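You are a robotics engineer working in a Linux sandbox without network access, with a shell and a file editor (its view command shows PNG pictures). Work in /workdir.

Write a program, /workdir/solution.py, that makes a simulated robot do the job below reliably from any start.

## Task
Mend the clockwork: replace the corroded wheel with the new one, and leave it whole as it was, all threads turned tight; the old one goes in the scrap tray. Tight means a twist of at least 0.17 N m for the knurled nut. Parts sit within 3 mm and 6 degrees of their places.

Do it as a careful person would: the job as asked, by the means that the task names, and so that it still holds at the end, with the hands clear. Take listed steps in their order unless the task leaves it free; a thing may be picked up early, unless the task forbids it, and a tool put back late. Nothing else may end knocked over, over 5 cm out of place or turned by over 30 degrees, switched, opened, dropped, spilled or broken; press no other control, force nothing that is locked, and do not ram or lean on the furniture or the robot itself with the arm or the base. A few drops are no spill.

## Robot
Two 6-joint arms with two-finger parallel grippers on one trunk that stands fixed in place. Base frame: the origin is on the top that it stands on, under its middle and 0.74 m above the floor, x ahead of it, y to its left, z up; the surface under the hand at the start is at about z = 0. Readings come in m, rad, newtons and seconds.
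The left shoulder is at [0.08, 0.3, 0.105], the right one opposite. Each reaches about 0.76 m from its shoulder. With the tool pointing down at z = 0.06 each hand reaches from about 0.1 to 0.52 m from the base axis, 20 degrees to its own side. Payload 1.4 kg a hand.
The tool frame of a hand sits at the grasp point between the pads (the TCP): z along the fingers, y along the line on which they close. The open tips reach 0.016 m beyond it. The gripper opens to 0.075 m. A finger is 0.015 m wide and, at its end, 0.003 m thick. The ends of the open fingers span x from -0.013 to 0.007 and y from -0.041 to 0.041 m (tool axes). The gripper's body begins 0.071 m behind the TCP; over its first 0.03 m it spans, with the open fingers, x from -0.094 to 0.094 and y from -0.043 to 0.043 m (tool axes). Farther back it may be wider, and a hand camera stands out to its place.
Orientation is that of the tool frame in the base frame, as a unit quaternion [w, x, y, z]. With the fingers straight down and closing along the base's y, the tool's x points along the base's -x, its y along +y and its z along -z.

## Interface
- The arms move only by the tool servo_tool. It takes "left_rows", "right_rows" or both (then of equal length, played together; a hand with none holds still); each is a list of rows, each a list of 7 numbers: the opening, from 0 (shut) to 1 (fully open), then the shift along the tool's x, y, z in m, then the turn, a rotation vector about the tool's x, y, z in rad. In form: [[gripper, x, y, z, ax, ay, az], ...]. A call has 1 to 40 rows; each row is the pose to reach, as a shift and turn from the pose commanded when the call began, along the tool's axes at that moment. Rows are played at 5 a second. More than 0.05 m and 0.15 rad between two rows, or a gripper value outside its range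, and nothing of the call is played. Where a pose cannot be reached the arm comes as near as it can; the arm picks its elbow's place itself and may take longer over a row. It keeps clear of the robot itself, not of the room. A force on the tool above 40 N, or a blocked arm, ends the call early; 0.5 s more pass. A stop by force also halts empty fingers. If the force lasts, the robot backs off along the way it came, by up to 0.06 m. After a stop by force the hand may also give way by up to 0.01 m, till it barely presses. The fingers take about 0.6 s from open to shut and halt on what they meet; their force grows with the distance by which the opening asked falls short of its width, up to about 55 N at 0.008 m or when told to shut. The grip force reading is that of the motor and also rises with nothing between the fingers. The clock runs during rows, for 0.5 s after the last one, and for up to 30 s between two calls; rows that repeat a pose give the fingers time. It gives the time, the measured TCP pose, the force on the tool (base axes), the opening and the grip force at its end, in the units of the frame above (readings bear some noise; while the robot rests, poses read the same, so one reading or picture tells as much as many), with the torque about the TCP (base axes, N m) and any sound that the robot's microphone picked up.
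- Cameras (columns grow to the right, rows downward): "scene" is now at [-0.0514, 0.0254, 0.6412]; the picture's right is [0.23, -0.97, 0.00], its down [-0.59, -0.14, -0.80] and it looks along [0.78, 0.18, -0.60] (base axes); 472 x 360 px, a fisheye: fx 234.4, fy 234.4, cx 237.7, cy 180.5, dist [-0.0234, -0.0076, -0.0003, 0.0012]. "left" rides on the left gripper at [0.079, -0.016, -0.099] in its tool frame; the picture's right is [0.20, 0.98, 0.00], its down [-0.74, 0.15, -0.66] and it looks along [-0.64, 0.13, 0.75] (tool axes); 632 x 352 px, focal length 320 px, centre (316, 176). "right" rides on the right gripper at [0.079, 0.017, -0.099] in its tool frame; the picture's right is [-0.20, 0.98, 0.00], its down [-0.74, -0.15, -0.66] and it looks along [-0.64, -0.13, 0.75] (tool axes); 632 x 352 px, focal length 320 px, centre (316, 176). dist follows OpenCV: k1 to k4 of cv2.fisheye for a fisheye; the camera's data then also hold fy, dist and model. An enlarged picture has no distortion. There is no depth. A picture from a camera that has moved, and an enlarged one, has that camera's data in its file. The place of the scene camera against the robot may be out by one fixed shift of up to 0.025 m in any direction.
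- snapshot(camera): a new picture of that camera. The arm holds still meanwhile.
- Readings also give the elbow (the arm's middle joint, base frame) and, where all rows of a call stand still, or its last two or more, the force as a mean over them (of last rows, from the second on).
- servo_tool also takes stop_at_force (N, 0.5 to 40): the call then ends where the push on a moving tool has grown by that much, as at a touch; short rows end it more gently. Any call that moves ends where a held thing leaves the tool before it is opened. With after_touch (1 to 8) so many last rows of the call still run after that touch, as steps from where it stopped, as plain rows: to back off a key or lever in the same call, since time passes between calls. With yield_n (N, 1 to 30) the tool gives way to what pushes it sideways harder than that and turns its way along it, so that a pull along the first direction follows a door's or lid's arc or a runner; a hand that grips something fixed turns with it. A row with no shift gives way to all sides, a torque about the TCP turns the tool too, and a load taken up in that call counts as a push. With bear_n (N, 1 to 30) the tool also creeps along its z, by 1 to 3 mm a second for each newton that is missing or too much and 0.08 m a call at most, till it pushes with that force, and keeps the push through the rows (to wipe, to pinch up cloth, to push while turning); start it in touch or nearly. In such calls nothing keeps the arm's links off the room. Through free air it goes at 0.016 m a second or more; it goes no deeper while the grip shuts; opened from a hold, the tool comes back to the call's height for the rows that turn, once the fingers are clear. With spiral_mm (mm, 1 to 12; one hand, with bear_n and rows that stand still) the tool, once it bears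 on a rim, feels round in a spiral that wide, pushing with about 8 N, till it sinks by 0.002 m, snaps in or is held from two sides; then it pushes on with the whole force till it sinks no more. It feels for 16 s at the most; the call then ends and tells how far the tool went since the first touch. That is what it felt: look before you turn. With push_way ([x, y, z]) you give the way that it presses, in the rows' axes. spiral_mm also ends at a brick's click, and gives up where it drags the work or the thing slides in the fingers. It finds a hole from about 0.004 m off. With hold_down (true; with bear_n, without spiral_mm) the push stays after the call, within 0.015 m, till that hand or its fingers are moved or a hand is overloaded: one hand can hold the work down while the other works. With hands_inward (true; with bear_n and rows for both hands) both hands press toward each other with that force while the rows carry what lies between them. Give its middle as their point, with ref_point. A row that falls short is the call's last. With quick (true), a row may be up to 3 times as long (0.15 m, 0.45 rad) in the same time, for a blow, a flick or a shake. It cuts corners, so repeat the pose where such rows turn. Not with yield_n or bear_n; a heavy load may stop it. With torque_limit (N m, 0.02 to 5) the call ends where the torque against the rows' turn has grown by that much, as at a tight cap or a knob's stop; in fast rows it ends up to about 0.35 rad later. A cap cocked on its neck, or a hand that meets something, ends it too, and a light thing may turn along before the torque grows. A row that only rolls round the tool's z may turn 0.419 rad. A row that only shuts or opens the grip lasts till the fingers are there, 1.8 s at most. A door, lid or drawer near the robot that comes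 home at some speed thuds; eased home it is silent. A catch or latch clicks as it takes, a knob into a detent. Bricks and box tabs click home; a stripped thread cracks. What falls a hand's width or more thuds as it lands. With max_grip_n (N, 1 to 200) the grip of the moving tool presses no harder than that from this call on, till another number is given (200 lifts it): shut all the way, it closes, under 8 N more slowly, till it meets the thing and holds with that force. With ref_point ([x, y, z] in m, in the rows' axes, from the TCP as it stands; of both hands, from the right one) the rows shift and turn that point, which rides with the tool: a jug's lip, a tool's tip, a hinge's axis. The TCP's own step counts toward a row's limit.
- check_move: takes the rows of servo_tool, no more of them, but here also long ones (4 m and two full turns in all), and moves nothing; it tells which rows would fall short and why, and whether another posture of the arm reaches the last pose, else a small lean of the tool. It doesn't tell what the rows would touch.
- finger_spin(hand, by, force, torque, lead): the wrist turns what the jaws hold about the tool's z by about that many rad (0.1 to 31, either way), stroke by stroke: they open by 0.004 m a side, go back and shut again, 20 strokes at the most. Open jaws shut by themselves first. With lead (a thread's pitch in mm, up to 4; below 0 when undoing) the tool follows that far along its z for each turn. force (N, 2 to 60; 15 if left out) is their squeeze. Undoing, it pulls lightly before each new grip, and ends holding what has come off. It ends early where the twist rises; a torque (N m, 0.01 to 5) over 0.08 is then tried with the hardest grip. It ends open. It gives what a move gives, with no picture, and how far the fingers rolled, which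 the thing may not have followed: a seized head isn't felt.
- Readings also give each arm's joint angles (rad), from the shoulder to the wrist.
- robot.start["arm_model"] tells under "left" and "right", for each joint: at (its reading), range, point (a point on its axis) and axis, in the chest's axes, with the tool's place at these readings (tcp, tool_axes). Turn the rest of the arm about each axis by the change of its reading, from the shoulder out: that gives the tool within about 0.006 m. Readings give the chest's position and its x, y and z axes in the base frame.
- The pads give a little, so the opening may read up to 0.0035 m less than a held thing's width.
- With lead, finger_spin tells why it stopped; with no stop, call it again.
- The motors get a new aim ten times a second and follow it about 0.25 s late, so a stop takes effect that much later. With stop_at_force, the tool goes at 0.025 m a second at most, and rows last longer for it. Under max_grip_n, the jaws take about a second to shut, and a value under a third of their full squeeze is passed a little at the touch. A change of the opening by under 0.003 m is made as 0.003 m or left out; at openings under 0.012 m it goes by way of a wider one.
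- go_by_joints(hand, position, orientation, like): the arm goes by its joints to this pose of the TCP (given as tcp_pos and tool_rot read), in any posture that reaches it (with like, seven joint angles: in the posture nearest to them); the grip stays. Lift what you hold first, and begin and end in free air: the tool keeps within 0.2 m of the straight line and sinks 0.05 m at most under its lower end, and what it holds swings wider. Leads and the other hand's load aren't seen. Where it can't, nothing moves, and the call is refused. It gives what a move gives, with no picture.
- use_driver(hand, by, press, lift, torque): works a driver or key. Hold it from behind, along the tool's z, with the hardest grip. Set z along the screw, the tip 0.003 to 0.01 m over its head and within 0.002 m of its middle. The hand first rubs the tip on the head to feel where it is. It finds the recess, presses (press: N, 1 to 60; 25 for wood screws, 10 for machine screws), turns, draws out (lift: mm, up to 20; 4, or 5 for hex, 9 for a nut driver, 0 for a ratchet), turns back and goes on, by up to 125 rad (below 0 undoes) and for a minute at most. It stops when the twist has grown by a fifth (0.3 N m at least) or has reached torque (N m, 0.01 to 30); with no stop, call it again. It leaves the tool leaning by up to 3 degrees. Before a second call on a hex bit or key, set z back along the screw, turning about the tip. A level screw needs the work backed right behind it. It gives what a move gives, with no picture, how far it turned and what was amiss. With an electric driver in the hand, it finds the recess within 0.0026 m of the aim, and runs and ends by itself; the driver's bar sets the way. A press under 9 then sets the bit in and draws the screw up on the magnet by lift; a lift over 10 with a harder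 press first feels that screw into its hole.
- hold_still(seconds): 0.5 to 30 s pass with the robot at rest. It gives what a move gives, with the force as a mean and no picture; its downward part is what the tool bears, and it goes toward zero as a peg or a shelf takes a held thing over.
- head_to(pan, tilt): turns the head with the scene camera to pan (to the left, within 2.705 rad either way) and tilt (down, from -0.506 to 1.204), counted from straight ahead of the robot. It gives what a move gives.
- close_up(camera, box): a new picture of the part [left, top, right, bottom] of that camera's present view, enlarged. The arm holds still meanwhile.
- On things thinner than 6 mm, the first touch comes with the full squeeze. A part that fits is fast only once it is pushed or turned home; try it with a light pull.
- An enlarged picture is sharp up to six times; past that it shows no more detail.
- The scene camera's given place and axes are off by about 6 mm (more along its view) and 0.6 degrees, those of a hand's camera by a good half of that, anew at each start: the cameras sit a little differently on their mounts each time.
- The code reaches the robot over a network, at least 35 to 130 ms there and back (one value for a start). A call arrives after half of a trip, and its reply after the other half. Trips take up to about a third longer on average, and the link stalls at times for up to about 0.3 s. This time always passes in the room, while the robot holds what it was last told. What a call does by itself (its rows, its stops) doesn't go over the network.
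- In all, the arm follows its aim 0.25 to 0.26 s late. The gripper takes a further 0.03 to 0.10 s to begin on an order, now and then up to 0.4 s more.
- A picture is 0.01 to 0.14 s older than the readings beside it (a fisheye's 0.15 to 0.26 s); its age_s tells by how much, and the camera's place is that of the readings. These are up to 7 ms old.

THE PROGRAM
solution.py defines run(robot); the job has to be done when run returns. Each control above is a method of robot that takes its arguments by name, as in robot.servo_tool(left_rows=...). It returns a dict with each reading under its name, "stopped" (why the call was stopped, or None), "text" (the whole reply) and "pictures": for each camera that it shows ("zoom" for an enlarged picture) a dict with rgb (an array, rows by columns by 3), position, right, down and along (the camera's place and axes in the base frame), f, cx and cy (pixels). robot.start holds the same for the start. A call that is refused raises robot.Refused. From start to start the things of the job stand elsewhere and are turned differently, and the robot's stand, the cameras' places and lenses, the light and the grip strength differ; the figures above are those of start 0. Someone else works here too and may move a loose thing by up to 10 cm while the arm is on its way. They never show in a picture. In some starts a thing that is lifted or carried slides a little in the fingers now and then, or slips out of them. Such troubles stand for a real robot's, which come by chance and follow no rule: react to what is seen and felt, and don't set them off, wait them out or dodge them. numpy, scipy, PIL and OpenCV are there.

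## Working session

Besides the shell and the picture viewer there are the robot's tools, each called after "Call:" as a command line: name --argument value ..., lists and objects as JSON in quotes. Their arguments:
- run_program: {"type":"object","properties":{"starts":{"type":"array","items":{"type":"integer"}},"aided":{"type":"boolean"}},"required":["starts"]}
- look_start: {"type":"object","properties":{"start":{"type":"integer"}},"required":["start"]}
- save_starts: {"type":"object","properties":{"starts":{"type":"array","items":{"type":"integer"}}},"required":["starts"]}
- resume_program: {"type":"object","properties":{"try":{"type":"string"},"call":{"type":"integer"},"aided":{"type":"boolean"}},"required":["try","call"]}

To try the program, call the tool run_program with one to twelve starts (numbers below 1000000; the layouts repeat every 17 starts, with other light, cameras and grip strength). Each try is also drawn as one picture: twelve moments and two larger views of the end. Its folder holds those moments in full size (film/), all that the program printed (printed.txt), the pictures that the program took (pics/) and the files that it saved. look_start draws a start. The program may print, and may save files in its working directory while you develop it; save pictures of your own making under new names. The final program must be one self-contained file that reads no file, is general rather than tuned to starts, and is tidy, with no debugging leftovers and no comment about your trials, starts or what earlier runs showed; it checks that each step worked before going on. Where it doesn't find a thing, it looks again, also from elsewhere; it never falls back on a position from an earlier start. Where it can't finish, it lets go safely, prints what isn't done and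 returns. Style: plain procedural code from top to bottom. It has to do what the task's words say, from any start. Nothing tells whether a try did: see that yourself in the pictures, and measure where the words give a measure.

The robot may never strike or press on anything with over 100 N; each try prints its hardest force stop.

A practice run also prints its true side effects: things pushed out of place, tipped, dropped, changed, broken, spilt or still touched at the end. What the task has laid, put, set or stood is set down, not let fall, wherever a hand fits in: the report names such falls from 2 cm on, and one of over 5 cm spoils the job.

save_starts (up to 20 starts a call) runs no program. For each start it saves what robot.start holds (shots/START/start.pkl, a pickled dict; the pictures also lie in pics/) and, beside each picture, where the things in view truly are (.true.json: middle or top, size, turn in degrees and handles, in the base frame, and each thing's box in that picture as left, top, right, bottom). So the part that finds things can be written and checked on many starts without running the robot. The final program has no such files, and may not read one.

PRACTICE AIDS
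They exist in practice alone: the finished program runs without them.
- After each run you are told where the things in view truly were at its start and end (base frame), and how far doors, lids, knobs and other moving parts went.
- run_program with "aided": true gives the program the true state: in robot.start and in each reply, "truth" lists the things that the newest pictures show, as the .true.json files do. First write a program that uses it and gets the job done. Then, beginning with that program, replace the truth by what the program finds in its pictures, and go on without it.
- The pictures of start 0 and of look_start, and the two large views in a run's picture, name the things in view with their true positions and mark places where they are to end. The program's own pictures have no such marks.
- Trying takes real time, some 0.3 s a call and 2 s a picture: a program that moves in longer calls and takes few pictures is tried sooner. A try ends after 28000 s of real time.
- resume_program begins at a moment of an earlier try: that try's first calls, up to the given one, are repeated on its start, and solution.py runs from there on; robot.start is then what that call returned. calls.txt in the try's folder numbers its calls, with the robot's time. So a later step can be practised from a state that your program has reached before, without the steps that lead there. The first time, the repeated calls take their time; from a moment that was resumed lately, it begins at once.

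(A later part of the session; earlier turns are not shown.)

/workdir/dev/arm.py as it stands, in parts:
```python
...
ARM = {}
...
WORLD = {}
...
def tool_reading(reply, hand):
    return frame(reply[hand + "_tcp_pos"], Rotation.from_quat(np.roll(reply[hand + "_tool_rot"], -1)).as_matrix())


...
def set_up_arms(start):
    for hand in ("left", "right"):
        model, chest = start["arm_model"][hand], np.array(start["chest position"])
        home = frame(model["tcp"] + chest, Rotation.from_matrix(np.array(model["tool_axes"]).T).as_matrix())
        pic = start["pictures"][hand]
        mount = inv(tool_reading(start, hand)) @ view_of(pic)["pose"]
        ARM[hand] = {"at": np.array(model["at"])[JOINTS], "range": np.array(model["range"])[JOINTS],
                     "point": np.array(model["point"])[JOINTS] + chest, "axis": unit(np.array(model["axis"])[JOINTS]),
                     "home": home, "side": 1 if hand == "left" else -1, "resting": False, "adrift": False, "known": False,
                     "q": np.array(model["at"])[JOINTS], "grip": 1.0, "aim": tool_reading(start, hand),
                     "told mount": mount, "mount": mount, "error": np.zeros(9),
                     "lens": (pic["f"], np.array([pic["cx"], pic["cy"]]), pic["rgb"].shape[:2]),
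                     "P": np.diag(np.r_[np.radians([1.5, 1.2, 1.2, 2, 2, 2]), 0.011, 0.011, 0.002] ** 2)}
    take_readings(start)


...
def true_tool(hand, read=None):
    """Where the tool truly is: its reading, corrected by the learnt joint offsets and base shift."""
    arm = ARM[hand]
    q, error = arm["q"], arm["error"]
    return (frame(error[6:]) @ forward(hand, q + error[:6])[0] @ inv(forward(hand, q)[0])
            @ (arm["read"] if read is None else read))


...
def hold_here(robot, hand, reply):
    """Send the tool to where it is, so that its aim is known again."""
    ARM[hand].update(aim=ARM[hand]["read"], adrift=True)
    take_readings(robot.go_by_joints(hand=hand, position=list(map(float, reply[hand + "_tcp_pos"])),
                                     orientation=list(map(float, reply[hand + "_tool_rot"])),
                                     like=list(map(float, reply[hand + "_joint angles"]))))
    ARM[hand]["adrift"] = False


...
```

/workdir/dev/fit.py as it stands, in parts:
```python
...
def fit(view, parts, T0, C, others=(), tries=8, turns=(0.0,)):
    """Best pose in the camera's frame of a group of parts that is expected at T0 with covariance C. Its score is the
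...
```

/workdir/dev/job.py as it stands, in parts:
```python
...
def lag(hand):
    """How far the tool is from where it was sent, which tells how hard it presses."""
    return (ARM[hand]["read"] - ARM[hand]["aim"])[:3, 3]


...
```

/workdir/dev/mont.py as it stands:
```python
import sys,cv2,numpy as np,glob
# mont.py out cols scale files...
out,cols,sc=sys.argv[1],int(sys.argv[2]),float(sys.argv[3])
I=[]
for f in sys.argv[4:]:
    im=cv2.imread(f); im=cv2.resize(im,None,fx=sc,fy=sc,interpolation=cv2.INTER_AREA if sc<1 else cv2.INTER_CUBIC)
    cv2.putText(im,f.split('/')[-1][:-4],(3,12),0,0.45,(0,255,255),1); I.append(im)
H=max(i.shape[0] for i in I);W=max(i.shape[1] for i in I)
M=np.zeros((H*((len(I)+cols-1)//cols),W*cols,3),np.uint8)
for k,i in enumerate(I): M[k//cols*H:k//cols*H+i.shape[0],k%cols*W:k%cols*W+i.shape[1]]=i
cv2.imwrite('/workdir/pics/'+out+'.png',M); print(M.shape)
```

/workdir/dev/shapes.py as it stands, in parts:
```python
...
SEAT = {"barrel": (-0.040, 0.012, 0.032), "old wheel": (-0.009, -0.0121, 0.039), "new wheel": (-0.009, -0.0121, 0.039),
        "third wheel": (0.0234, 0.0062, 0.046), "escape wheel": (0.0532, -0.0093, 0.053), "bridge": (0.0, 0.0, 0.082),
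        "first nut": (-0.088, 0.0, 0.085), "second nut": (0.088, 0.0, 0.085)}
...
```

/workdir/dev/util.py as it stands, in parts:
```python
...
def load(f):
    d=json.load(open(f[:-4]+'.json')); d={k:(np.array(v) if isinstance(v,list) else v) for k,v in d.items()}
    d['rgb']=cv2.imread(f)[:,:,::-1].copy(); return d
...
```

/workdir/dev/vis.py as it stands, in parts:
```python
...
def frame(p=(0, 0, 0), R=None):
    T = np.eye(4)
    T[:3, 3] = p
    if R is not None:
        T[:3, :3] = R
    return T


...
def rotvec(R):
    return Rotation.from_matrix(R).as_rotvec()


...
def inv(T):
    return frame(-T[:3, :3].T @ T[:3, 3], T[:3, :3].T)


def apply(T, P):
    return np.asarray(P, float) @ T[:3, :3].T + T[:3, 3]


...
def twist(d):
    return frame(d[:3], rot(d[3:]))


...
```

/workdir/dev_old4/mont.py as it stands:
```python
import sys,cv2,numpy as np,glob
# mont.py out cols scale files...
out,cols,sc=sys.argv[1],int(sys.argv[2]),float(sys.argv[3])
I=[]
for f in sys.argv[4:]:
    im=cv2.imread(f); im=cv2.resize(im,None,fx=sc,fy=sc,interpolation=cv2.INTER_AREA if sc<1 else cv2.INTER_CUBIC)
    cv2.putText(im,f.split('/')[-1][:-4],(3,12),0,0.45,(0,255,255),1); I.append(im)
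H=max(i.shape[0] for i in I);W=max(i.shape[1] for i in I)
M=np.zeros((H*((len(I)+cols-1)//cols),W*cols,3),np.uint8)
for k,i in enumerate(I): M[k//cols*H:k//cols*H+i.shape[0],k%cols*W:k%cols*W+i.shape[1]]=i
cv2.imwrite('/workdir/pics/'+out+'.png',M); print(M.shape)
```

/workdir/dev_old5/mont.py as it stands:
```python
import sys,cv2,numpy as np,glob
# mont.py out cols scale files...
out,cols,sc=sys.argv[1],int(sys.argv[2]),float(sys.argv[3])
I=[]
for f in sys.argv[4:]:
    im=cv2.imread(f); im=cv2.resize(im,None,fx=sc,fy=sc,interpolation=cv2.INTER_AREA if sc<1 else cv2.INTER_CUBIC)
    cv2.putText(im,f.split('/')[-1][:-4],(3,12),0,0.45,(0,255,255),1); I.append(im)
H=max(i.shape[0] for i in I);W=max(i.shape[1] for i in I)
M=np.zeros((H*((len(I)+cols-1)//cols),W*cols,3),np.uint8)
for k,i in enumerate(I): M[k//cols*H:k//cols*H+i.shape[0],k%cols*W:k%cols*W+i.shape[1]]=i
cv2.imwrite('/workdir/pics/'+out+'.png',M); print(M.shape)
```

```bash
cd /workdir/dev; cat base.py | head -20; cat > t_x.py <<'EOF'
exec(open('base.py').read())
import pickle,sys
for v in (53,54,55,56,57,58,59,62,65):
    d=pickle.load(open('/workdir/runs/033_start135/v%03d.pkl'%v,'rb')); ARM.update(d['ARM']); WORLD.update(d['WORLD'])
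    h='left'
    print(v, 'err',np.degrees(ARM[h]['error'][:6]).round(1), (ARM[h]['error'][6:]*1e3).round(1), 'tool in stand', (apply(inv(WORLD['stand']),true_tool(h)[:3,3])*1e3).round(1), 'lag', (lag(h)*1e3).round(1))
print(WORLD['fitted']['old wheel'][:3,3], SEAT['old wheel'])
EOF
python3 t_x.py; python3 mont.py m 3 0.6 ../runs/033_start135/v05[4-9].jpg
```

```text
import numpy as np, cv2, pickle, time
np.set_printoptions(precision=4,suppress=True,linewidth=150)
class Log:
    def __init__(s,robot): s.r=robot; s.start=robot.start; s.Refused=robot.Refused; s.log=[]; s.n=0
    def __getattr__(s,name):
        f=getattr(s.r,name)
        def g(**k):
            t=time.time(); r=f(**k); s.n+=1
            rr={a:b for a,b in r.items() if a!='pictures'}
            rr['pictures']={c:{a:b for a,b in p.items() if a!='rgb'} for c,p in r.get('pictures',{}).items()}
            s.log.append((s.n,name,k,rr,time.time()-t))
            return r
        return g
    def save(s): pickle.dump(s.log,open('log.pkl','wb'))
def quat(R): return np.roll(Rot.from_matrix(R).as_quat(),1).tolist()
def mat(q): return Rot.from_quat(np.roll(q,-1)).as_matrix()
def logm(R): return Rot.from_matrix(R).as_rotvec()
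CMD={};GRIP={'left':1.0,'right':1.0}
def meas(r,h): return np.array(r[h+'_tcp_pos']),mat(r[h+'_tool_rot'])
def joints(robot,h,p,R):
(422, 1137, 3)Traceback (most recent call last):
  File "/workdir/dev/t_x.py", line 4, in <module>
    d=pickle.load(open('/workdir/runs/033_start135/v%03d.pkl'%v,'rb')); ARM.update(d['ARM']); WORLD.update(d['WORLD'])
                                                                        ^^^
NameError: name 'ARM' is not defined
```

```bash
cd /workdir/dev; head -8 t_drag.py; sed -i "1s/.*/exec(''.join(open(f).read() for f in 'vis.py fit.py shapes.py arm.py scene.py plan.py job.py'.split())); np.set_printoptions(precision=4,suppress=True,linewidth=170)/" t_x.py; python3 t_x.py
```

```text
from ph import *
for run,name in (('031_start134','first nut'),('031_start135','escape wheel'),('031_start143','first nut'),('028_start106','bridge'),('029_start114','second nut')):
    cks=sorted(glob.glob(f'../runs/{run}/ck_*_p*{name.split()[0]}.pkl'),key=lambda f:int(f.split('ck_')[1].split('_')[0]))
    print([c.split('ck_')[1] for c in cks][:14])
    for ck in cks[-3:-2]:
        a,w=pickle.load(open(ck,'rb')); ARM.update(a); WORLD.update(w); WORLD['attempt']=0
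        t=time.time(); st=way_out(name); hand,W=next(fingertips(name,st)); S=inv(WORLD['stand'])
        print(ck[8:],'part',apply(S@WORLD['loose'][name],MIDDLE[:3,3]),'step',S[:3,:3]@st,hand,'tcp',apply(S,W[:3,3]),W[2,2],touches(W,0,in_the_way(name,WORLD['loose'][name])),'%.1fs'%(time.time()-t))
53 err [ 0.3  1.3  0.1  3.7 -0.5 -0.9] [ 16.3 -16.8   0.6] tool in stand [-507.   -64.3  156.5] lag [3.2 2.3 1.4]
54 err [ 0.3  1.3  0.1  3.7 -0.5 -0.9] [ 16.3 -16.8   0.6] tool in stand [-12.3 -20.8 140.2] lag [-8.6  0.3  0.1]
55 err [ 0.   1.2  0.3  4.3 -0.3 -1.2] [ 16.4 -17.    0.5] tool in stand [-10.9 -19.4  88.2] lag [-7.1 -0.8  1.9]
56 err [-0.3  1.3  0.4  4.3 -0.3 -1.4] [ 16.  -17.    0.5] tool in stand [-11.5 -20.4  70.5] lag [-8.2 -0.4  2. ]
57 err [-0.4  1.3  0.4  4.3 -0.3 -1.5] [ 16.1 -16.9   0.4] tool in stand [-11.5 -22.9 141.1] lag [-10.3  -0.3   1.1]
58 err [ 0.   1.2  0.4  4.4 -0.5 -1.3] [ 16.2 -17.2   0.2] tool in stand [-11.8 -23.2  89.2] lag [-10.7  -0.2   2.7]
59 err [ 0.   1.2  0.3  4.3 -0.3 -1.4] [ 16.1 -17.2   0. ] tool in stand [-12.3 -22.6  80.2] lag [-10.2   0.7  11.8]
62 err [-0.   1.1  0.3  4.2 -0.3 -1.5] [ 15.7 -17.6  -0.3] tool in stand [-11.8 -22.3  71. ] lag [-9.3  0.3  2.6]
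65 err [-0.1  1.2  0.3  4.4 -0.2 -1.5] [ 15.8 -17.3  -0.4] tool in stand [-11.4 -20.8  80.5] lag [-9.4 -0.4 12.2]
[-0.009  -0.0121  0.039 ] (-0.009, -0.0121, 0.039)
```

View /workdir/pics/m.png

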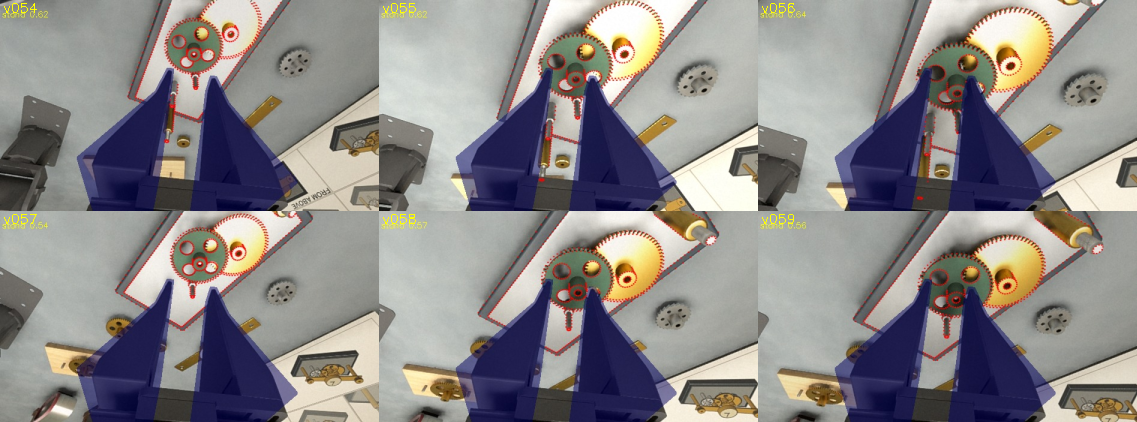

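```bash
cd /workdir/dev; cat > t_x.py <<'EOF'
exec(''.join(open(f).read() for f in 'vis.py fit.py shapes.py arm.py scene.py plan.py job.py'.split())); np.set_printoptions(precision=4,suppress=True,linewidth=170)
import pickle,sys,glob
for run in ('031_start135','033_start135'):
  last=None
  for f in sorted(glob.glob(f'/workdir/runs/{run}/v*.pkl')):
    d=pickle.load(open(f,'rb')); ARM.update(d['ARM']); WORLD.update(d['WORLD'])
    if run.startswith('031') and d['call']>456: break
    h='left'
    s=(lag(h)*1e3).round(1), np.degrees(rotvec((ARM[h]['read']@inv(ARM[h]['aim']))[:3,:3])).round(1), (ARM[h]['read'][:3,3]*1e3).round(0)
    if str(s)!=last: print(f[-8:-4], d['call'], *s)
    last=str(s)
EOF
python3 t_x.py | awk 'NR%2==0' | head -70; grep -n "fell short\|STOPPED\|go_by\|out of reach" ../runs/031_start135/trace.txt ../runs/033_start135/trace.txt | cut -c1-260 | head
```

```text
v005 18 [-0.8  0.2 -2.8] [-0.1  0.2 -0.4] [ 92. 487. 152.]
v007 22 [-0.8  0.1 -2.9] [-0.1  0.2 -0.4] [ 92. 487. 152.]
v013 43 [-0.7 -0.1 -2.8] [-0.1  0.2 -0.4] [ 92. 487. 152.]
v015 53 [-0.7 -0.2 -2.8] [-0.1  0.2 -0.4] [ 92. 487. 152.]
v017 59 [ 1.  -1.2 -1.1] [ 0.   0.1 -0. ] [195.  83. 142.]
v019 63 [ 0.1 -0.5  0.8] [ 0.1 -0.2  0. ] [195.  81. 108.]
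v022 80 [-0.3  0.6 -2.4] [ 0.6  0.1 -0.4] [198.  81. 124.]
v026 97 [-0.8  1.6 -0.7] [0.5 0.2 0. ] [ 75. 520. 156.]
v028 105 [-0.1  3.4 -0.1] [ 0.2  0.1 -0.2] [ 75. 522. 157.]
v038 149 [-0.1  3.5  0. ] [ 0.2 -0.  -0.2] [ 75. 522. 157.]
v041 158 [-0.1  3.4  0. ] [ 0.2 -0.  -0.2] [ 75. 522. 157.]
v045 169 [-3.5  1.   1. ] [-0.1 -0.1 -0.1] [191.  60. 144.]
v049 179 [-3.   1.4 -0.3] [ 0.2 -0.  -0.4] [208. 132. 142.]
v053 191 [-1.5  2.5 -1.6] [-0.  -0.1 -0.8] [ 32. 382. 139.]
v058 202 [3.1 0.7 0.1] [-0.   0.  -0.1] [110. 558. 143.]
v062 212 [ 1.  -1.  -0.9] [ 0.3 -0.4 -0. ] [284. 591. 144.]
v067 223 [-2.7  0.9 -0.8] [ 0.2 -0.2  0.1] [226. 632. 144.]
v070 232 [0.6 1.4 2.8] [ 0.3 -0.4  0.1] [263. 610. 148.]
v074 252 [-1.4  0.8 -0.2] [-0.3 -0.2  0. ] [ 74. 520. 157.]
v078 262 [-1.2  0.6 -0.3] [-0.3 -0.2  0. ] [ 74. 519. 157.]
v084 275 [-3.1 -0.   1.7] [-0.1 -0.  -0. ] [173.  34. 146.]
v090 287 [-1.4  2.3  0.5] [ 0.2 -0.1 -0.2] [197. 105. 143.]
v093 298 [-7.8 18.8  7.2] [ 3.9  2.1 -1.8] [ 51. 411. 148.]
v098 309 [3.1 0.1 0.2] [-0.1  0.1 -1.2] [175. 596. 145.]
v101 318 [ 2.3 -2.8  1.1] [-0.  -0.  -0.8] [296. 580. 146.]
v105 328 [ 3.4  1.5 -1.4] [-0.2  0.5 -1.4] [158. 660. 144.]
v108 347 [ 2.1  3.6 -1.3] [ 0.   0.1 -1.1] [ 78. 522. 156.]
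v111 356 [ 2.   3.4 -1.5] [ 0.   0.1 -1.1] [ 78. 522. 155.]
v115 368 [-8.9 -1.4  1.6] [-0.2  0.3 -1. ] [171.   6. 148.]
v121 380 [-5.9  1.4 -0.4] [ 0.3  0.2 -1.1] [234. 142. 143.]
v125 392 [ 3.4 -1.7  0.6] [ 0.2  0.1 -0.8] [204. 566. 146.]
v131 404 [ 4.8  0.3 -0.7] [ 0.3 -0.1 -0.9] [199. 626. 145.]
v136 415 [ 6.1  1.9 -0.2] [-0.1  0.3 -1.1] [ 97. 641. 146.]
v140 425 [4.5 0.9 0.8] [ 0.1  0.2 -1.2] [194. 652. 147.]
v144 435 [ 6.5  3.3 -0.2] [-0.6  0.2 -1.1] [ 52. 670. 146.]
v147 451 [1.9 2.2 2.1] [-0.2  0.1 -1.3] [ 77. 521. 159.]
v001 5 [-8.9  1.  -0.3] [ 0.2  0.4 -1.1] [178.  -6. 134.]
v003 9 [-9.  -1.3  8.7] [-1.4 -0.3 -1.2] [194. -46. 105.]
v005 17 [-8.8 -1.2  3.1] [-0.2 -0.1 -1.1] [201. -27. 114.]
v007 25 [ 1.4  2.4 -0.2] [-0.  -0.  -1.3] [ 77. 521. 157.]
v010 48 [ 1.1  2.  -0.5] [-0.1 -0.1 -1.2] [ 77. 521. 156.]
v015 59 [ 1.1  1.6 -0.6] [-0.1 -0.1 -1.2] [ 77. 520. 156.]
v018 69 [-7.1 -0.2  1.9] [-0.1  0.3 -1. ] [157. 107. 144.]
v022 80 [0.7 4.8 1. ] [ 0.2  0.3 -1.3] [ 76. 524. 158.]
v026 91 [ 1.7 -1.3  0.4] [-0.1  0.1 -0.8] [216. 538. 144.]
v030 101 [4.3 1.4 0.2] [ 0.2  0.1 -1.6] [111. 614. 144.]
v033 110 [ 3.8 -1.6 -1.4] [ 0.2  0.1 -1.1] [277. 599. 144.]
v037 121 [3.5 2.6 1.7] [-0.4  0.2 -1.5] [ 79. 521. 159.]
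v040 136 [3.4 2.3 1.5] [-0.5  0.2 -1.4] [ 79. 521. 158.]
v043 143 [3.3 2.3 1.4] [-0.5  0.2 -1.4] [ 79. 521. 158.]
v046 158 [3.2 2.4 1.4] [-0.5  0.2 -1.4] [ 79. 521. 158.]
v053 182 [3.2 2.3 1.4] [-0.5  0.2 -1.4] [ 79. 521. 158.]
v055 189 [-7.1 -0.8  1.9] [-0.6 -0.  -1. ] [181.  -1.  93.]
v057 195 [-10.3  -0.3   1.1] [-0.2 -0.  -1.7] [175.  -1. 146.]
v059 199 [-10.2   0.7  11.8] [-0.6 -0.2 -1.3] [178.   0.  86.]
v061 205 [-10.5  -0.6   2.7] [-0.5  0.  -1.3] [180.  -0.  94.]
v063 211 [-7.5  0.8  1.4] [-0.1  0.1 -0.9] [178.   2. 147.]
v065 215 [-9.4 -0.4 12.2] [-0.5 -0.2 -1. ] [178.  -2.  86.]
v067 221 [-8.6  0.2  2.9] [-0.1  0.2 -1.2] [182.   0.  95.]
v069 227 [-9.9  1.1  0.2] [-0.   0.3 -1.5] [178.   2. 146.]
v071 231 [-8.7  0.4  2.3] [-0.3  0.2 -1.3] [181.   0.  76.]
v073 237 [-9.5 -1.9  3. ] [-0.6  0.1 -1.1] [178.  -2.  98.]
v075 243 [-9.6  0.2  0.4] [-0.2 -0.1 -1. ] [178.   2. 149.]
v077 247 [-8.7 -1.2  2.8] [-0.2 -0.3 -1.1] [179.  -1.  80.]
v079 253 [-8.2 -1.1  2.2] [-0.3 -0.2 -1.5] [181.  -0.  97.]
v081 259 [-9.4  0.2  1.4] [-0.   0.2 -1.4] [176.  -2. 150.]
v083 263 [-9.3 -0.3  2.8] [-0.3  0.1 -1. ] [179.  -1.  80.]
v085 269 [-10.2  -0.5   2.1] [-0.  -0.  -1.1] [180.   0.  93.]
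v087 275 [-9.7  0.4  1.6] [-0.2  0.  -1.5] [178.   1. 147.]
v089 279 [-8.1 -0.7  2.8] [-0.2 -0.2 -1.5] [181.  -1.  76.]
../runs/031_start135/trace.txt:310:[485 1104s] STOPPED servo_tool stopped in row 2 (left hand): the force on the tool passed its limit at 40 N (the readings are from after the stop); the commanded pose is now the measured one
../runs/031_start135/trace.txt:337:[505 1122s] STOPPED servo_tool stopped in row 3 (left hand): the force on the tool passed its limit at 45 N (the readings are from after the stop); the commanded pose is now the measured one
../runs/031_start135/trace.txt:364:[525 1142s] STOPPED servo_tool stopped in row 3 (left hand): the force on the tool passed its limit at 47 N (the readings are from after the stop); the commanded pose is now the measured one
../runs/031_start135/trace.txt:407:[558 1173s] STOPPED servo_tool stopped in row 3 (left hand): the force on the tool passed its limit at 48 N (the readings are from after the stop); the commanded pose is now the measured one
../runs/031_start135/trace.txt:422:[569 1182s] STOPPED servo_tool stopped in row 3 (left hand): the force on the tool passed its limit at 45 N (the readings are from after the stop); the commanded pose is now the measured one
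../runs/031_start135/trace.txt:437:[580 1193s] STOPPED servo_tool stopped in row 3 (left hand): the force on the tool passed its limit at 46 N (the readings are from after the stop); the commanded pose is now the measured one
```

```bash
cd /workdir/dev; python3 - <<'EOF'
import pickle,numpy as np
np.set_printoptions(precision=4,suppress=True,linewidth=200)
L=pickle.load(open('/workdir/runs/031_start135/log.pkl','rb'))
for n,name,k,r,t in L[288:306]:
    if name in('close_up','snapshot'): continue
    rows=k.get('left_rows')
    print(n,name,r['time_s'],len(rows) if rows else '', np.array(rows[-1]) if rows else '', r.get('left_tcp_pos'), r.get('left_wrist_force'), r.get('left_joint angles'))
    print('    ',[l for l in r['text'].split('\n') if not l.startswith(('left_','right_','time_s','chest','head'))])
EOF
grep -h -o "servo_tool [^|]*" ../runs/0[23]*/trace.txt | sed 's/[0-9.]\+/N/g' | sort | uniq -c | sort -rn | head -20
```

```text
289 servo_tool 687.8 14 [ 1.      0.1316  0.4114 -0.0465 -0.1697 -0.0478 -1.4411] [0.074, 0.5229, 0.1584] [0.1, 3.5, 2.3] [-1.489, -0.099, 0.0, 1.773, 1.37, 1.58, -0.066]
     ["left joints allow a turn about the tool's z of: [2.094, -2.269]"]
    958 servo_tool stops so far: N, the hardest at N N
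    224 servo_tool stopped in row N (left hand): the torque grew by the amount asked; the commanded pose is now the measured one
     98 servo_tool heard: thud
     70 servo_tool stopped in row N (right hand): the torque grew by the amount asked; the commanded pose is now the measured one
     14 servo_tool stops so far: N, the hardest at N N 
     13 servo_tool stopped in row N (left hand): the held thing left the tool; the commanded pose is now the measured one
     12 servo_tool stopped in row N (left hand): the force on the tool passed its limit at N N (the readings are from after the stop); the commanded pose is now the measured one
      6 servo_tool left hand out of reach, approached as far as the arm can: row N (row N: the arm would meet the robot's body; short by N m and N rad)
      4 servo_tool left hand out of reach, approached as far as the arm can: row N (row N: the arm would meet the other arm; short by N m and N rad)
      4 servo_tool left hand out of reach, approached as far as the arm can: row N (row N: joint N at its end (N is at the shoulder); short by N m and N rad)
      3 servo_tool stopped in row N (right hand): the held thing left the tool; the commanded pose is now the measured one
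      2 servo_tool right hand out of reach, approached as far as the arm can: row N (row N: joint N at its end (N is at the shoulder); short by N m and N rad)
      2 servo_tool heard: thud Traceback (most recent call last):
  File "<stdin>", line 7, in <module>
KeyError: 'time_s'
```

```bash
cd /workdir/dev; python3 - <<'EOF'
import pickle,numpy as np
np.set_printoptions(precision=4,suppress=True,linewidth=200)
L=pickle.load(open('/workdir/runs/031_start135/log.pkl','rb'))
for n,name,k,r,t in L[288:310]:
    if name in('close_up','snapshot'): continue
    rows=k.get('left_rows')
    print(n,name,r.get('time_s'),len(rows) if rows else '', np.array(rows[-1]) if rows else '', r.get('left_tcp_pos'), r.get('left_wrist_force'), r.get('left_joint angles'))
    print('    ',[l for l in r['text'].split('\n') if not l.startswith(('left_','right_','time_s','chest','head','left joints','right joints'))])
EOF
grep -n "\[29[0-9] \|\[30[0-9] " ../runs/031_start135/trace.txt | cut -c1-200
```

```text
289 servo_tool 687.8 14 [ 1.      0.1316  0.4114 -0.0465 -0.1697 -0.0478 -1.4411] [0.074, 0.5229, 0.1584] [0.1, 3.5, 2.3] [-1.489, -0.099, 0.0, 1.773, 1.37, 1.58, -0.066]
     []
290 check_move None   None None None
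     ['every row is in reach']
291 servo_tool 689.5   [0.0741, 0.5226, 0.1592] [-0.5, 1.4, 0.7] [-1.487, -0.103, 0.0, 1.775, 1.37, 1.58, -0.066]
     []
294 servo_tool 697.2   [0.0742, 0.5223, 0.159] [0.7, 1.8, 1.8] [-1.487, -0.103, 0.0, 1.775, 1.37, 1.58, -0.066]
     []
295 check_move None 3 [ 1.      0.1281 -0.0025  0.0055  0.0279 -0.0848 -1.0792] None None None
     ['every row is in reach']
296 servo_tool 699.1 5 [ 1.      0.1281 -0.0025  0.0055  0.0279 -0.0848 -1.0792] [0.0511, 0.4114, 0.1475] [-2.4, 1.9, 1.3] [-1.934, -0.705, 0.0, 2.183, 1.424, 1.518, 0.539]
     []
300 check_move None 4 [ 1.      0.0677 -0.222   0.0188 -0.008   0.1086  0.7751] None None None
     ['every row is in reach']
301 servo_tool 711.4 7 [ 1.      0.0677 -0.222   0.0188 -0.008   0.1086  0.7751] [0.2485, 0.5288, 0.1463] [-1.8, -2.6, -2.8] [-0.977, 0.136, 0.0, 1.588, 1.332, 1.576, 0.726]
     []
306 check_move None 2 [ 1.     -0.0746  0.0637  0.0015 -0.022  -0.0163 -0.3207] None None None
     ['every row is in reach']
307 servo_tool 727.1 3 [ 1.     -0.0746  0.0637  0.0015 -0.022  -0.0163 -0.3207] [0.1747, 0.5958, 0.1447] [1.9, 4.8, 2.2] [-1.29, 0.216, 0.0, 1.497, 1.34, 1.58, 0.733]
     []
310 check_move None 1 [ 1.      0.0102 -0.0767  0.0021  0.0122  0.0092  0.1681] None None None
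     ['every row is in reach']
193:[290 688s] check_move every row is in reach
194:[293 690s] v092 id 0.09 escape wheel right s 0.11 n 181 d [  3.8 -15.6  11.9] [-46.3  19.9  41.9]
195:[295 697s] check_move every row is in reach
196:[298 699s] v093 id 0.08 escape wheel left s 0.09 n 185 d [1.7 0.3 2.7] [  6.1  -5.5 118.9]
197:[299 699s] v094 id 0.09 escape wheel left s 0.11 n 180 d [40.7 15.9  0.8] [ 93.9  35.8 -85.6]
198:[300 699s] check_move every row is in reach
199:[303 711s] v095 id 0.15 escape wheel left s 0.17 n 182 d [16.6 -9.  40.3] [24.  22.1 30.4]
200:[304 711s] v096 id 0.14 escape wheel left s 0.16 n 188 d [-0.8  5.5  8.4] [165.5 -12.4  11.9]
201:[305 711s] v097 id 0.14 escape wheel left s 0.18 n 182 d [ 1.1 -2.2  8.9] [ 14.6 -13.1  82. ]
202:[306 711s] check_move every row is in reach
203:[309 727s] v098 id 0.12 escape wheel left s 0.15 n 182 d [-2.2  0.8 -9.3] [-8.9  3.4 77.5]
```

```bash
cd /workdir/dev; cat > t_lag.py <<'EOF'
exec(''.join(open(f).read() for f in 'vis.py fit.py shapes.py arm.py'.split())); np.set_printoptions(precision=2,suppress=True,linewidth=170)
import pickle,glob
allv=[]
for f in sorted(glob.glob('/workdir/runs/0[23][0-9]_*/log.pkl')):
    if f.split('/')[3][:3] not in ('026','027','029','030','031','028'): continue
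    L=pickle.load(open(f,'rb')); aim={}; out=[]
    for n,name,k,r,t in L:
        if 'left_tcp_pos' not in r: continue
        for h in ('left','right'):
            read=tool_reading(r,h)
            if h not in aim:
                try: d=pickle.load(open(f.replace('log.pkl','ck_0_search_new.pkl'),'rb')); aim[h]=d[0][h]['aim']
                except Exception: aim[h]=read
            rows=k.get(h+'_rows')
            if name=='go_by_joints' and k['hand']==h:
                aim[h]=frame(k['position'],Rotation.from_quat(np.roll(k['orientation'],-1)).as_matrix())
            if name=='servo_tool' and rows:
                aim[h]=read if r['stopped'] else aim[h]@twist(np.array(rows[-1][1:]))
                if k.get('quick') and len({x[0] for x in rows})==1 and not r['stopped'] and read[2,3]>0.12:
                    l=(read-aim[h])[:3,3]*1e3; out.append((np.linalg.norm(l),np.linalg.norm(l[:2]),np.degrees(np.linalg.norm(rotvec((read@inv(aim[h]))[:3,:3]))),n))
    o=np.array(out); allv.append(o)
    print(f.split('/')[3],len(o),'med',np.median(o[:,:3],0),'p90',np.percentile(o[:,:3],90,0),'max',o[:,:3].max(0),'n>7:',o[o[:,0]>7][:,3].astype(int)[:8])
EOF
python3 t_lag.py
```

```text
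026_start70 34 med [1.87 1.29 0.34] p90 [2.88 2.02 0.56] max [5.52 5.46 0.88] n>7: []
026_start71 36 med [2.11 1.57 0.33] p90 [3.95 3.49 0.53] max [6.47 6.39 0.94] n>7: []
026_start72 29 med [2.09 1.58 0.32] p90 [3.23 2.84 0.49] max [3.83 3.58 0.5 ] n>7: []
026_start73 29 med [2.09 1.63 0.33] p90 [3.75 3.32 0.59] max [6.32 3.75 0.76] n>7: []
026_start74 36 med [1.24 0.86 0.3 ] p90 [2.38 2.03 0.47] max [4.15 3.44 0.7 ] n>7: []
026_start75 38 med [2.06 1.51 0.26] p90 [3.97 3.64 0.46] max [4.85 4.61 0.67] n>7: []
026_start76 34 med [2.3  1.88 0.4 ] p90 [4.55 4.5  0.94] max [25.21 25.2   6.1 ] n>7: [175 177]
026_start77 29 med [3.08 1.98 0.29] p90 [4.72 3.38 0.51] max [6.63 4.99 0.86] n>7: []
026_start78 38 med [2.48 1.88 0.28] p90 [3.92 3.68 0.46] max [5.23 5.2  0.71] n>7: []
027_start79 32 med [1.82 1.02 0.3 ] p90 [3.01 2.1  0.45] max [5.19 4.67 0.52] n>7: []
027_start80 42 med [2.6  1.85 0.32] p90 [4.2  3.42 0.48] max [5.34 5.06 1.08] n>7: []
027_start81 32 med [1.69 1.29 0.38] p90 [2.7  2.49 0.52] max [3.72 3.32 0.58] n>7: []
027_start82 31 med [3.12 2.16 0.36] p90 [5.46 3.74 0.65] max [11.08 11.06  2.05] n>7: [470 520]
027_start83 35 med [2.58 1.86 0.29] p90 [4.07 3.51 0.45] max [4.92 4.73 0.81] n>7: []
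027_start84 39 med [2.28 1.4  0.32] p90 [3.8  3.38 0.58] max [7.71 7.58 1.02] n>7: [542]
027_start85 29 med [3.14 2.48 0.33] p90 [3.9  3.48 0.59] max [4.42 3.78 0.76] n>7: []
027_start86 29 med [2.84 1.99 0.42] p90 [4.24 2.69 0.77] max [13.09 13.01  3.08] n>7: [172]
027_start91 36 med [2.25 1.37 0.32] p90 [3.54 2.23 0.43] max [6.41 2.82 0.94] n>7: []
028_start100 51 med [2.19 1.64 0.36] p90 [3.96 3.2  0.64] max [5.01 4.91 1.36] n>7: []
028_start101 66 med [1.73 1.18 0.32] p90 [2.92 2.29 0.53] max [4.12 3.81 1.05] n>7: []
028_start102 147 med [2.31 1.93 0.36] p90 [3.57 3.24 0.62] max [7.6  7.24 0.92] n>7: [1108 1126]
028_start103 46 med [2.1  1.68 0.4 ] p90 [3.5  3.12 0.61] max [6.   5.81 1.27] n>7: []
028_start104 54 med [1.92 1.56 0.35] p90 [3.48 2.91 0.67] max [6.81 3.83 2.1 ] n>7: []
028_start105 48 med [1.86 1.27 0.33] p90 [3.39 2.72 0.55] max [8.03 4.98 0.83] n>7: [437]
028_start106 68 med [1.52 1.24 0.3 ] p90 [3.01 2.72 0.46] max [4.99 3.51 0.58] n>7: []
028_start107 95 med [3.23 2.26 0.37] p90 [4.82 4.14 0.66] max [10.78  4.91  2.36] n>7: [487]
029_start110 35 med [1.88 1.43 0.34] p90 [4.47 4.3  0.62] max [13.44 12.96  2.43] n>7: [179]
029_start111 29 med [3.16 2.41 0.28] p90 [5.59 5.18 0.52] max [5.85 5.85 0.9 ] n>7: []
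029_start112 38 med [2.17 1.54 0.34] p90 [3.47 2.8  0.51] max [5.97 5.76 0.64] n>7: []
029_start113 29 med [1.86 1.59 0.28] p90 [3.49 2.67 0.44] max [4.25 3.7  0.56] n>7: []
029_start114 43 med [2.61 1.89 0.46] p90 [4.66 3.37 0.72] max [6.41 6.4  1.13] n>7: []
029_start115 43 med [2.09 1.33 0.36] p90 [3.21 2.79 0.62] max [7.02 7.02 1.  ] n>7: [596]
029_start116 29 med [2.67 1.77 0.3 ] p90 [3.8  3.5  0.65] max [5.26 5.24 1.17] n>7: []
029_start117 33 med [2.04 1.66 0.29] p90 [3.38 2.87 0.54] max [4.92 4.92 0.82] n>7: []
029_start118 38 med [2.16 1.69 0.36] p90 [4.79 3.25 0.52] max [7.48 7.36 0.82] n>7: [525]
029_start119 29 med [2.24 1.61 0.34] p90 [3.95 2.37 0.53] max [4.74 4.68 0.61] n>7: []
029_start120 29 med [2.86 2.21 0.41] p90 [3.98 3.22 0.69] max [13.56 13.56  3.06] n>7: [176]
029_start121 34 med [2.11 1.61 0.36] p90 [4.46 3.18 0.54] max [6.63 6.63 0.86] n>7: []
030_start122 36 med [2.46 2.08 0.28] p90 [4.31 4.01 0.52] max [7.18 6.99 0.83] n>7: [514]
030_start123 29 med [1.68 1.06 0.28] p90 [3.22 2.05 0.56] max [4.94 2.48 0.7 ] n>7: []
030_start124 29 med [2.46 1.59 0.33] p90 [3.79 2.51 0.63] max [4.83 3.87 0.82] n>7: []
030_start125 36 med [2.52 1.7  0.29] p90 [4.28 3.18 0.49] max [7.37 4.89 0.69] n>7: [457]
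030_start126 38 med [2.12 1.74 0.33] p90 [4.78 4.27 0.51] max [6.63 6.61 0.82] n>7: []
030_start127 34 med [2.88 2.56 0.32] p90 [6.37 4.23 0.88] max [27.32 27.31  6.03] n>7: [177 179 346 531]
030_start128 29 med [2.4  1.52 0.3 ] p90 [3.87 2.65 0.49] max [4.17 2.82 0.71] n>7: []
030_start129 41 med [1.63 1.12 0.35] p90 [2.98 2.49 0.55] max [5.33 5.28 0.84] n>7: []
030_start130 43 med [1.66 1.3  0.3 ] p90 [3.33 2.34 0.46] max [6.83 6.83 1.  ] n>7: []
030_start131 36 med [2.62 2.09 0.29] p90 [4.37 4.1  0.51] max [5.74 5.71 0.93] n>7: []
030_start132 29 med [2.54 1.92 0.36] p90 [3.95 3.31 0.56] max [5.78 3.87 0.7 ] n>7: []
030_start133 29 med [2.5  2.05 0.33] p90 [4.65 3.47 0.65] max [5.8  4.89 0.94] n>7: []
031_start134 41 med [3.23 2.53 0.49] p90 [4.65 3.67 0.81] max [5.93 5.44 0.97] n>7: []
031_start135 96 med [3.08 2.51 0.43] p90 [6.67 6.03 1.41] max [21.58 20.33  4.8 ] n>7: [296 366 433 458 468 478 518 551]
031_start136 46 med [2.41 1.6  0.35] p90 [4.12 2.82 0.62] max [5.86 4.63 1.1 ] n>7: []
031_start137 291 med [2.8  2.01 0.35] p90 [4.65 3.89 0.56] max [5.84 5.57 0.94] n>7: []
031_start138 56 med [2.4  1.79 0.31] p90 [4.16 3.61 0.56] max [6.55 6.13 1.29] n>7: []
031_start139 74 med [1.62 1.14 0.32] p90 [2.76 2.44 0.52] max [3.75 3.26 1.14] n>7: []
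031_start140 48 med [1.77 1.31 0.31] p90 [2.67 2.18 0.49] max [4.47 2.84 1.14] n>7: []
031_start141 38 med [2.05 1.76 0.33] p90 [3.22 2.6  0.48] max [4.75 2.85 0.7 ] n>7: []
031_start142 46 med [2.58 1.85 0.29] p90 [3.84 3.51 0.49] max [8.06 5.26 0.84] n>7: [111]
031_start143 158 med [2.21 1.94 0.34] p90 [3.8  3.49 0.59] max [7.29 6.23 1.07] n>7: [389]
```

```bash
cd /workdir/dev; python3 - <<'EOF'
import pickle,numpy as np
np.set_printoptions(precision=3,suppress=True,linewidth=200)
for run,n0 in (('026_start76',175),('030_start127',177),('029_start120',176),('027_start82',470),('030_start127',346),('031_start135',296)):
  L=pickle.load(open(f'/workdir/runs/{run}/log.pkl','rb')); print(run)
  for n,name,k,r,t in L[n0-2:n0+4]:
    if name in('check_move',): continue
    for h in ('left','right'):
      rows=k.get(h+'_rows')
      if rows or k.get('camera')==h: print(' ',n,name,h,r.get('time_s'),len(rows) if rows else '', np.array(rows[-1]) if rows else '', r.get(h+'_tcp_pos'), r.get(h+'_wrist_force'), r.get(h+'_joint angles'))
d=pickle.load(open('/workdir/runs/031_start135/ck_0_search_new.pkl','rb')); print(d[0]['left']['range'], d[0]['left']['axis'])
EOF
```

```text
026_start76
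  174 servo_tool left 260.9 2 [ 0.    -0.005 -0.001 -0.043 -0.002 -0.103  0.001] [0.2259, -0.09, 0.1442] [0.3, -0.5, -1.7] [1.161, 0.616, 0.0, 0.922, 1.388, 1.552, 0.0]
  175 servo_tool left 262.8 6 [ 0.     0.068  0.185 -0.025 -0.106  0.077 -0.9  ] [0.3808, 0.0399, 0.1531] [0.9, -1.1, -1.7] [0.632, 0.583, 0.0, 0.944, 1.424, 1.546, 0.37]
  176 snapshot left None   None None None
  177 servo_tool left 264.4 4 [ 0.    -0.046  0.14   0.004 -0.037 -0.024 -0.004] [0.4713, 0.165, 0.1457] [-9.3, 2.8, -7.2] [0.304, 0.649, 0.0, 0.864, 1.398, 1.548, 0.052]
  178 close_up left None   None None None
  179 servo_tool left 265.7 3 [ 0.     0.008  0.002  0.075  0.001  0.001 -0.   ] [0.4491, 0.1721, 0.0648] [2.3, -1.3, 1.5] [0.302, 0.621, 0.0, 1.234, 1.171, 1.548, 0.054]
030_start127
  176 servo_tool left 286.4 2 [ 0.    -0.004  0.001 -0.042 -0.031 -0.096  0.002] [0.2247, -0.0864, 0.1401] [1.3, -4.0, 0.8] [1.187, 0.588, 0.0, 0.983, 1.36, 1.553, -0.25]
  177 servo_tool left 288.1 5 [ 0.     0.111  0.158 -0.026 -0.091  0.087 -1.156] [0.379, 0.0394, 0.1492] [-6.6, 4.6, -5.9] [0.639, 0.586, 0.0, 0.951, 1.424, 1.548, 0.361]
  178 snapshot left None   None None None
  179 servo_tool left 289.8 4 [ 0.    -0.044  0.142  0.006 -0.037 -0.02  -0.011] [0.4723, 0.1629, 0.1408] [-7.1, 2.0, -5.9] [0.309, 0.661, 0.0, 0.86, 1.395, 1.552, 0.052]
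  180 close_up left None   None None None
  181 servo_tool left 291.2 3 [ 0.     0.008  0.002  0.076  0.001 -0.003  0.   ] [0.4472, 0.1703, 0.0592] [0.9, -0.3, 1.1] [0.311, 0.623, 0.0, 1.255, 1.154, 1.553, 0.052]
029_start120
  175 snapshot left None   None None None
  176 servo_tool left 259.6 4 [ 0.    -0.041  0.145  0.011 -0.029 -0.011 -0.018] [0.4614, 0.3913, 0.1409] [-8.6, -0.4, -4.8] [-0.216, 0.635, 0.0, 0.904, 1.452, 1.583, -0.012]
  177 close_up left None   None None None
  178 servo_tool left 260.9 3 [ 0.     0.007 -0.001  0.077 -0.003 -0.001 -0.   ] [0.4487, 0.3874, 0.0615] [3.6, 1.2, 0.3] [-0.216, 0.602, 0.0, 1.279, 1.173, 1.581, -0.012]
  179 servo_tool left 262.4 5 [ 0.     0.003 -0.     0.034 -0.     0.     0.   ] [0.4495, 0.3883, 0.0335] [2.4, 0.9, 2.7] [-0.216, 0.606, 0.0, 1.386, 1.047, 1.581, -0.012]
  180 servo_tool left 263.2 1 [ 0.     0.001 -0.     0.003  0.     0.     0.   ] [0.4495, 0.3879, 0.0333] [4.3, 0.7, 5.5] [-0.216, 0.602, 0.0, 1.391, 1.042, 1.581, -0.012]
027_start82
  469 servo_tool left 553.6 3 [ 0.    -0.005 -0.001 -0.089  0.001  0.006 -0.002] [0.2823, 0.0713, 0.1417] [-2.2, 4.0, -2.7] [0.801, 0.302, 0.0, 1.401, 1.382, 1.546, -0.106]
  470 servo_tool left 555.3 4 [ 0.    -0.038  0.114 -0.    -0.029 -0.009 -0.351] [0.4051, 0.1073, 0.1413] [-6.5, 2.5, -4.1] [0.51, 0.614, 0.0, 0.941, 1.492, 1.559, -0.045]
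  471 close_up left None   None None None
  472 snapshot left None   None None None
  473 servo_tool left 556.6 1 [ 0.     0.    -0.001  0.015  0.001  0.007  0.001] [0.3979, 0.1086, 0.1237] [5.0, -2.6, 1.6] [0.513, 0.618, 0.0, 1.012, 1.464, 1.557, -0.04]
  474 close_up left None   None None None
030_start127
  345 servo_tool left 421.7 3 [ 0.    -0.008  0.    -0.086  0.004  0.007 -0.   ] [0.1936, 0.0583, 0.137] [0.7, 0.7, -2.5] [1.103, 0.086, 0.0, 1.676, 1.285, 1.545, -0.342]
  346 servo_tool left 423.1 4 [ 0.    -0.137  0.026  0.013  0.005 -0.024  0.257] [0.2377, -0.0785, 0.136] [-3.1, 7.3, -4.3] [1.171, 0.646, 0.0, 0.909, 1.45, 1.538, -0.525]
  347 snapshot left None   None None None
  348 servo_tool left 427.6 1 [ 0.     0.001  0.     0.01   0.002 -0.008 -0.001] [0.2362, -0.0762, 0.1226] [1.2, -2.9, 0.2] [1.169, 0.637, 0.0, 0.977, 1.408, 1.532, -0.527]
  349 snapshot left None   None None None
  350 servo_tool left 428.9 1 [ 0.    -0.     0.001 -0.    -0.001 -0.001  0.003] [0.2373, -0.0756, 0.1246] [-3.3, 6.9, -3.6] [1.168, 0.639, 0.0, 0.967, 1.417, 1.532, -0.529]
031_start135
  296 servo_tool left 699.1 5 [ 1.     0.128 -0.003  0.005  0.028 -0.085 -1.079] [0.0511, 0.4114, 0.1475] [-2.4, 1.9, 1.3] [-1.934, -0.705, 0.0, 2.183, 1.424, 1.518, 0.539]
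  297 close_up left None   None None None
  298 close_up left None   None None None
  299 close_up left None   None None None
[[-2.583  3.019]
 [-1.536  2.059]
 [ 0.035  3.054]
 [-1.536  1.536]
 [ 0.035  3.107]
 [-2.059  2.059]] [[ 0.     0.    -1.   ]
 [ 0.007  1.     0.   ]
 [ 0.007  1.     0.   ]
 [ 0.007  1.     0.   ]
 [ 1.    -0.007 -0.02 ]
 [ 0.02   0.004  1.   ]]
```

```bash
cd /workdir/dev; grep -H " stand \(left\|right\) s " ../runs/02[6-9]*/trace.txt ../runs/03*/trace.txt | awk '{for(i=1;i<=NF;i++) if($i=="s"){s=$(i+1)}; print s, $0}' | sort -n > /tmp/st.txt; wc -l /tmp/st.txt; head -40 /tmp/st.txt | cut -c1-150; awk '{print $1}' /tmp/st.txt | uniq -c | head -20 | tr '\n' ' '
```

```text
4675 /tmp/st.txt
0.45 ../runs/032_start134/trace.txt:[380 566s] v129 stand left s 0.45 n 482 d [ 0.3  0.4 -0.3] [0.1 0.1 0.1]
0.46 ../runs/032_start134/trace.txt:[419 601s] v139 stand left s 0.46 n 590 d [-0.5 -0.5 -0.3] [-0.1  0.2 -0.2]
0.46 ../runs/032_start134/trace.txt:[421 603s] v141 stand left s 0.46 n 528 d [ 0.2 -0.  -0.1] [-0.1 -0.1  0.1]
0.47 ../runs/032_start134/trace.txt:[366 550s] v123 stand left s 0.47 n 575 d [ 0.4 -0.7 -0. ] [ 0.1 -0.1 -0.4]
0.47 ../runs/032_start134/trace.txt:[368 553s] v125 stand left s 0.47 n 537 d [ 0.3 -0.7 -0.4] [0.  0.1 0.2]
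0.47 ../runs/032_start134/trace.txt:[374 559s] v127 stand left s 0.47 n 506 d [-0.1  0.5  0.5] [ 0.  -0.   0.1]
0.47 ../runs/032_start134/trace.txt:[427 608s] v143 stand left s 0.47 n 528 d [0.3 0.3 0.2] [ 0.1 -0.   0.1]
0.47 ../runs/032_start134/trace.txt:[433 614s] v145 stand left s 0.47 n 473 d [ 0.2  0.2 -0.1] [ 0. -0.  0.]
0.47 ../runs/032_start134/trace.txt:[439 619s] v147 stand left s 0.47 n 488 d [-0.4 -0.8  0.2] [ 0.  -0.1 -0.1]
0.48 ../runs/032_start134/trace.txt:[444 624s] v151 stand left s 0.48 n 461 d [-0.1 -0.1  0.1] [-0.1 -0.  -0. ]
0.48 ../runs/032_start134/trace.txt:[446 627s] v153 stand left s 0.48 n 479 d [-0.1 -0.4 -0.2] [ 0. -0. -0.]
0.48 ../runs/032_start134/trace.txt:[454 636s] v158 stand left s 0.48 n 556 d [ 1.6 -0.4  1.4] [ 0.3  0.3 -0.2]
0.49 ../runs/032_start134/trace.txt:[302 505s] v092 stand left s 0.49 n 551 d [0.5 0.3 0.5] [0.2 0.2 0.1]
0.49 ../runs/032_start134/trace.txt:[441 621s] v149 stand left s 0.49 n 479 d [ 0.   0.3 -0.3] [ 0.1  0.2 -0. ]
0.50 ../runs/030_start127/trace.txt:[371 444s] v135 stand left s 0.50 n 583 d [-1.6  0.7 -1.1] [-0.8 -0.9  0.5]
0.50 ../runs/032_start134/trace.txt:[448 629s] v155 stand left s 0.50 n 431 d [-0.2 -0.   0.3] [-0. -0. -0.]
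0.50 ../runs/032_start134/trace.txt:[450 632s] v157 stand left s 0.50 n 399 d [ 0.   0.2 -0.4] [-0.   0.1  0. ]
0.51 ../runs/029_start115/trace.txt:[435 493s] v149 stand left s 0.51 n 527 d [-0.6  0.3 -0.4] [-0.1  0.   0.1]
0.51 ../runs/029_start119/trace.txt:[327 380s] v116 stand left s 0.51 n 592 d [ 0.1  0.1 -0.2] [0.  0.1 0. ]
0.51 ../runs/029_start119/trace.txt:[336 391s] v122 stand left s 0.51 n 510 d [-0.3 -0.  -0. ] [-0.1 -0.  -0.1]
0.51 ../runs/029_start121/trace.txt:[384 440s] v123 stand left s 0.51 n 768 d [ 0.1 -0.5  0.5] [-0.  -0.  -0.1]
0.51 ../runs/031_start136/trace.txt:[595 822s] v216 stand left s 0.51 n 609 d [-0.3  0.6 -0. ] [-0.4 -0.1  0.1]
0.51 ../runs/031_start136/trace.txt:[625 910s] v220 stand left s 0.51 n 602 d [ 0.8  0.2 -0. ] [ 0.  -0.1 -0.2]
0.51 ../runs/033_start135/trace.txt:[215 1356s] v065 stand left s 0.51 n 477 d [ 0.4 -0.7 -0.6] [-0.1 -0.2  0. ]
0.52 ../runs/026_start71/trace.txt:[382 436s] v142 stand left s 0.52 n 485 d [ 0.3 -0.2 -0.5] [-0.1 -0.  -0. ]
0.52 ../runs/028_start101/trace.txt:[531 740s] v185 stand right s 0.52 n 657 d [ 0.5 -1.   0.1] [0.4 0.4 0.4]
0.52 ../runs/028_start104/trace.txt:[587 680s] v173 stand left s 0.52 n 547 d [-0.1  0.6  0. ] [-0.  -0.   0.1]
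0.52 ../runs/029_start110/trace.txt:[364 407s] v124 stand right s 0.52 n 623 d [-0.1  0.4 -0.3] [-0.1  0.1 -0. ]
0.52 ../runs/029_start115/trace.txt:[439 498s] v150 stand left s 0.52 n 674 d [ 0.6  0.7 -0.4] [-0.4  0.2  0.1]
0.52 ../runs/029_start119/trace.txt:[325 377s] v114 stand left s 0.52 n 609 d [-0.3  1.9  0.7] [-0.5  0.1  0.2]
0.52 ../runs/029_start119/trace.txt:[334 388s] v120 stand left s 0.52 n 530 d [0.3 0.1 0.1] [ 0.1  0.  -0.1]
0.52 ../runs/029_start119/trace.txt:[338 395s] v124 stand left s 0.52 n 503 d [0.  0.1 0.1] [ 0.  0. -0.]
0.52 ../runs/029_start119/trace.txt:[491 569s] v183 stand left s 0.52 n 568 d [-0.4  0.6 -0.3] [-0.3 -0.   0. ]
0.52 ../runs/029_start119/trace.txt:[501 613s] v185 stand left s 0.52 n 559 d [-0.1 -0.4  0.2] [-0.  -0.1 -0. ]
0.52 ../runs/029_start120/trace.txt:[496 570s] v180 stand left s 0.52 n 418 d [-0.7  0.9 -0. ] [-0.   0.1  0.2]
0.52 ../runs/029_start121/trace.txt:[401 458s] v131 stand left s 0.52 n 725 d [-0.1  1.3 -1. ] [0.1 0.1 0.5]
0.52 ../runs/030_start127/trace.txt:[347 423s] v118 stand left s 0.52 n 618 d [ 0.2 -0.4  0.2] [ 0.4  0.1 -0. ]
0.52 ../runs/030_start128/trace.txt:[327 392s] v118 stand left s 0.52 n 584 d [ 0.  -0.2 -0.1] [-0.1 -0.  -0. ]
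0.52 ../runs/030_start129/trace.txt:[282 394s] v089 stand left s 0.52 n 519 d [-0.4  0.  -0.7] [ 0.1 -0.2  0. ]
0.52 ../runs/030_start129/trace.txt:[379 478s] v130 stand right s 0.52 n 677 d [0.8 0.2 0. ] [-0.  -0.  -0.1]
      1 0.45       2 0.46       6 0.47       3 0.48       2 0.49       3 0.50       7 0.51      26 0.52      24 0.53      35 0.54      84 0.55     101 0.56     127 0.57     160 0.58     166 0.59     179 0.60     237 0.61     277 0.62     281 0.63     319 0.64 
```

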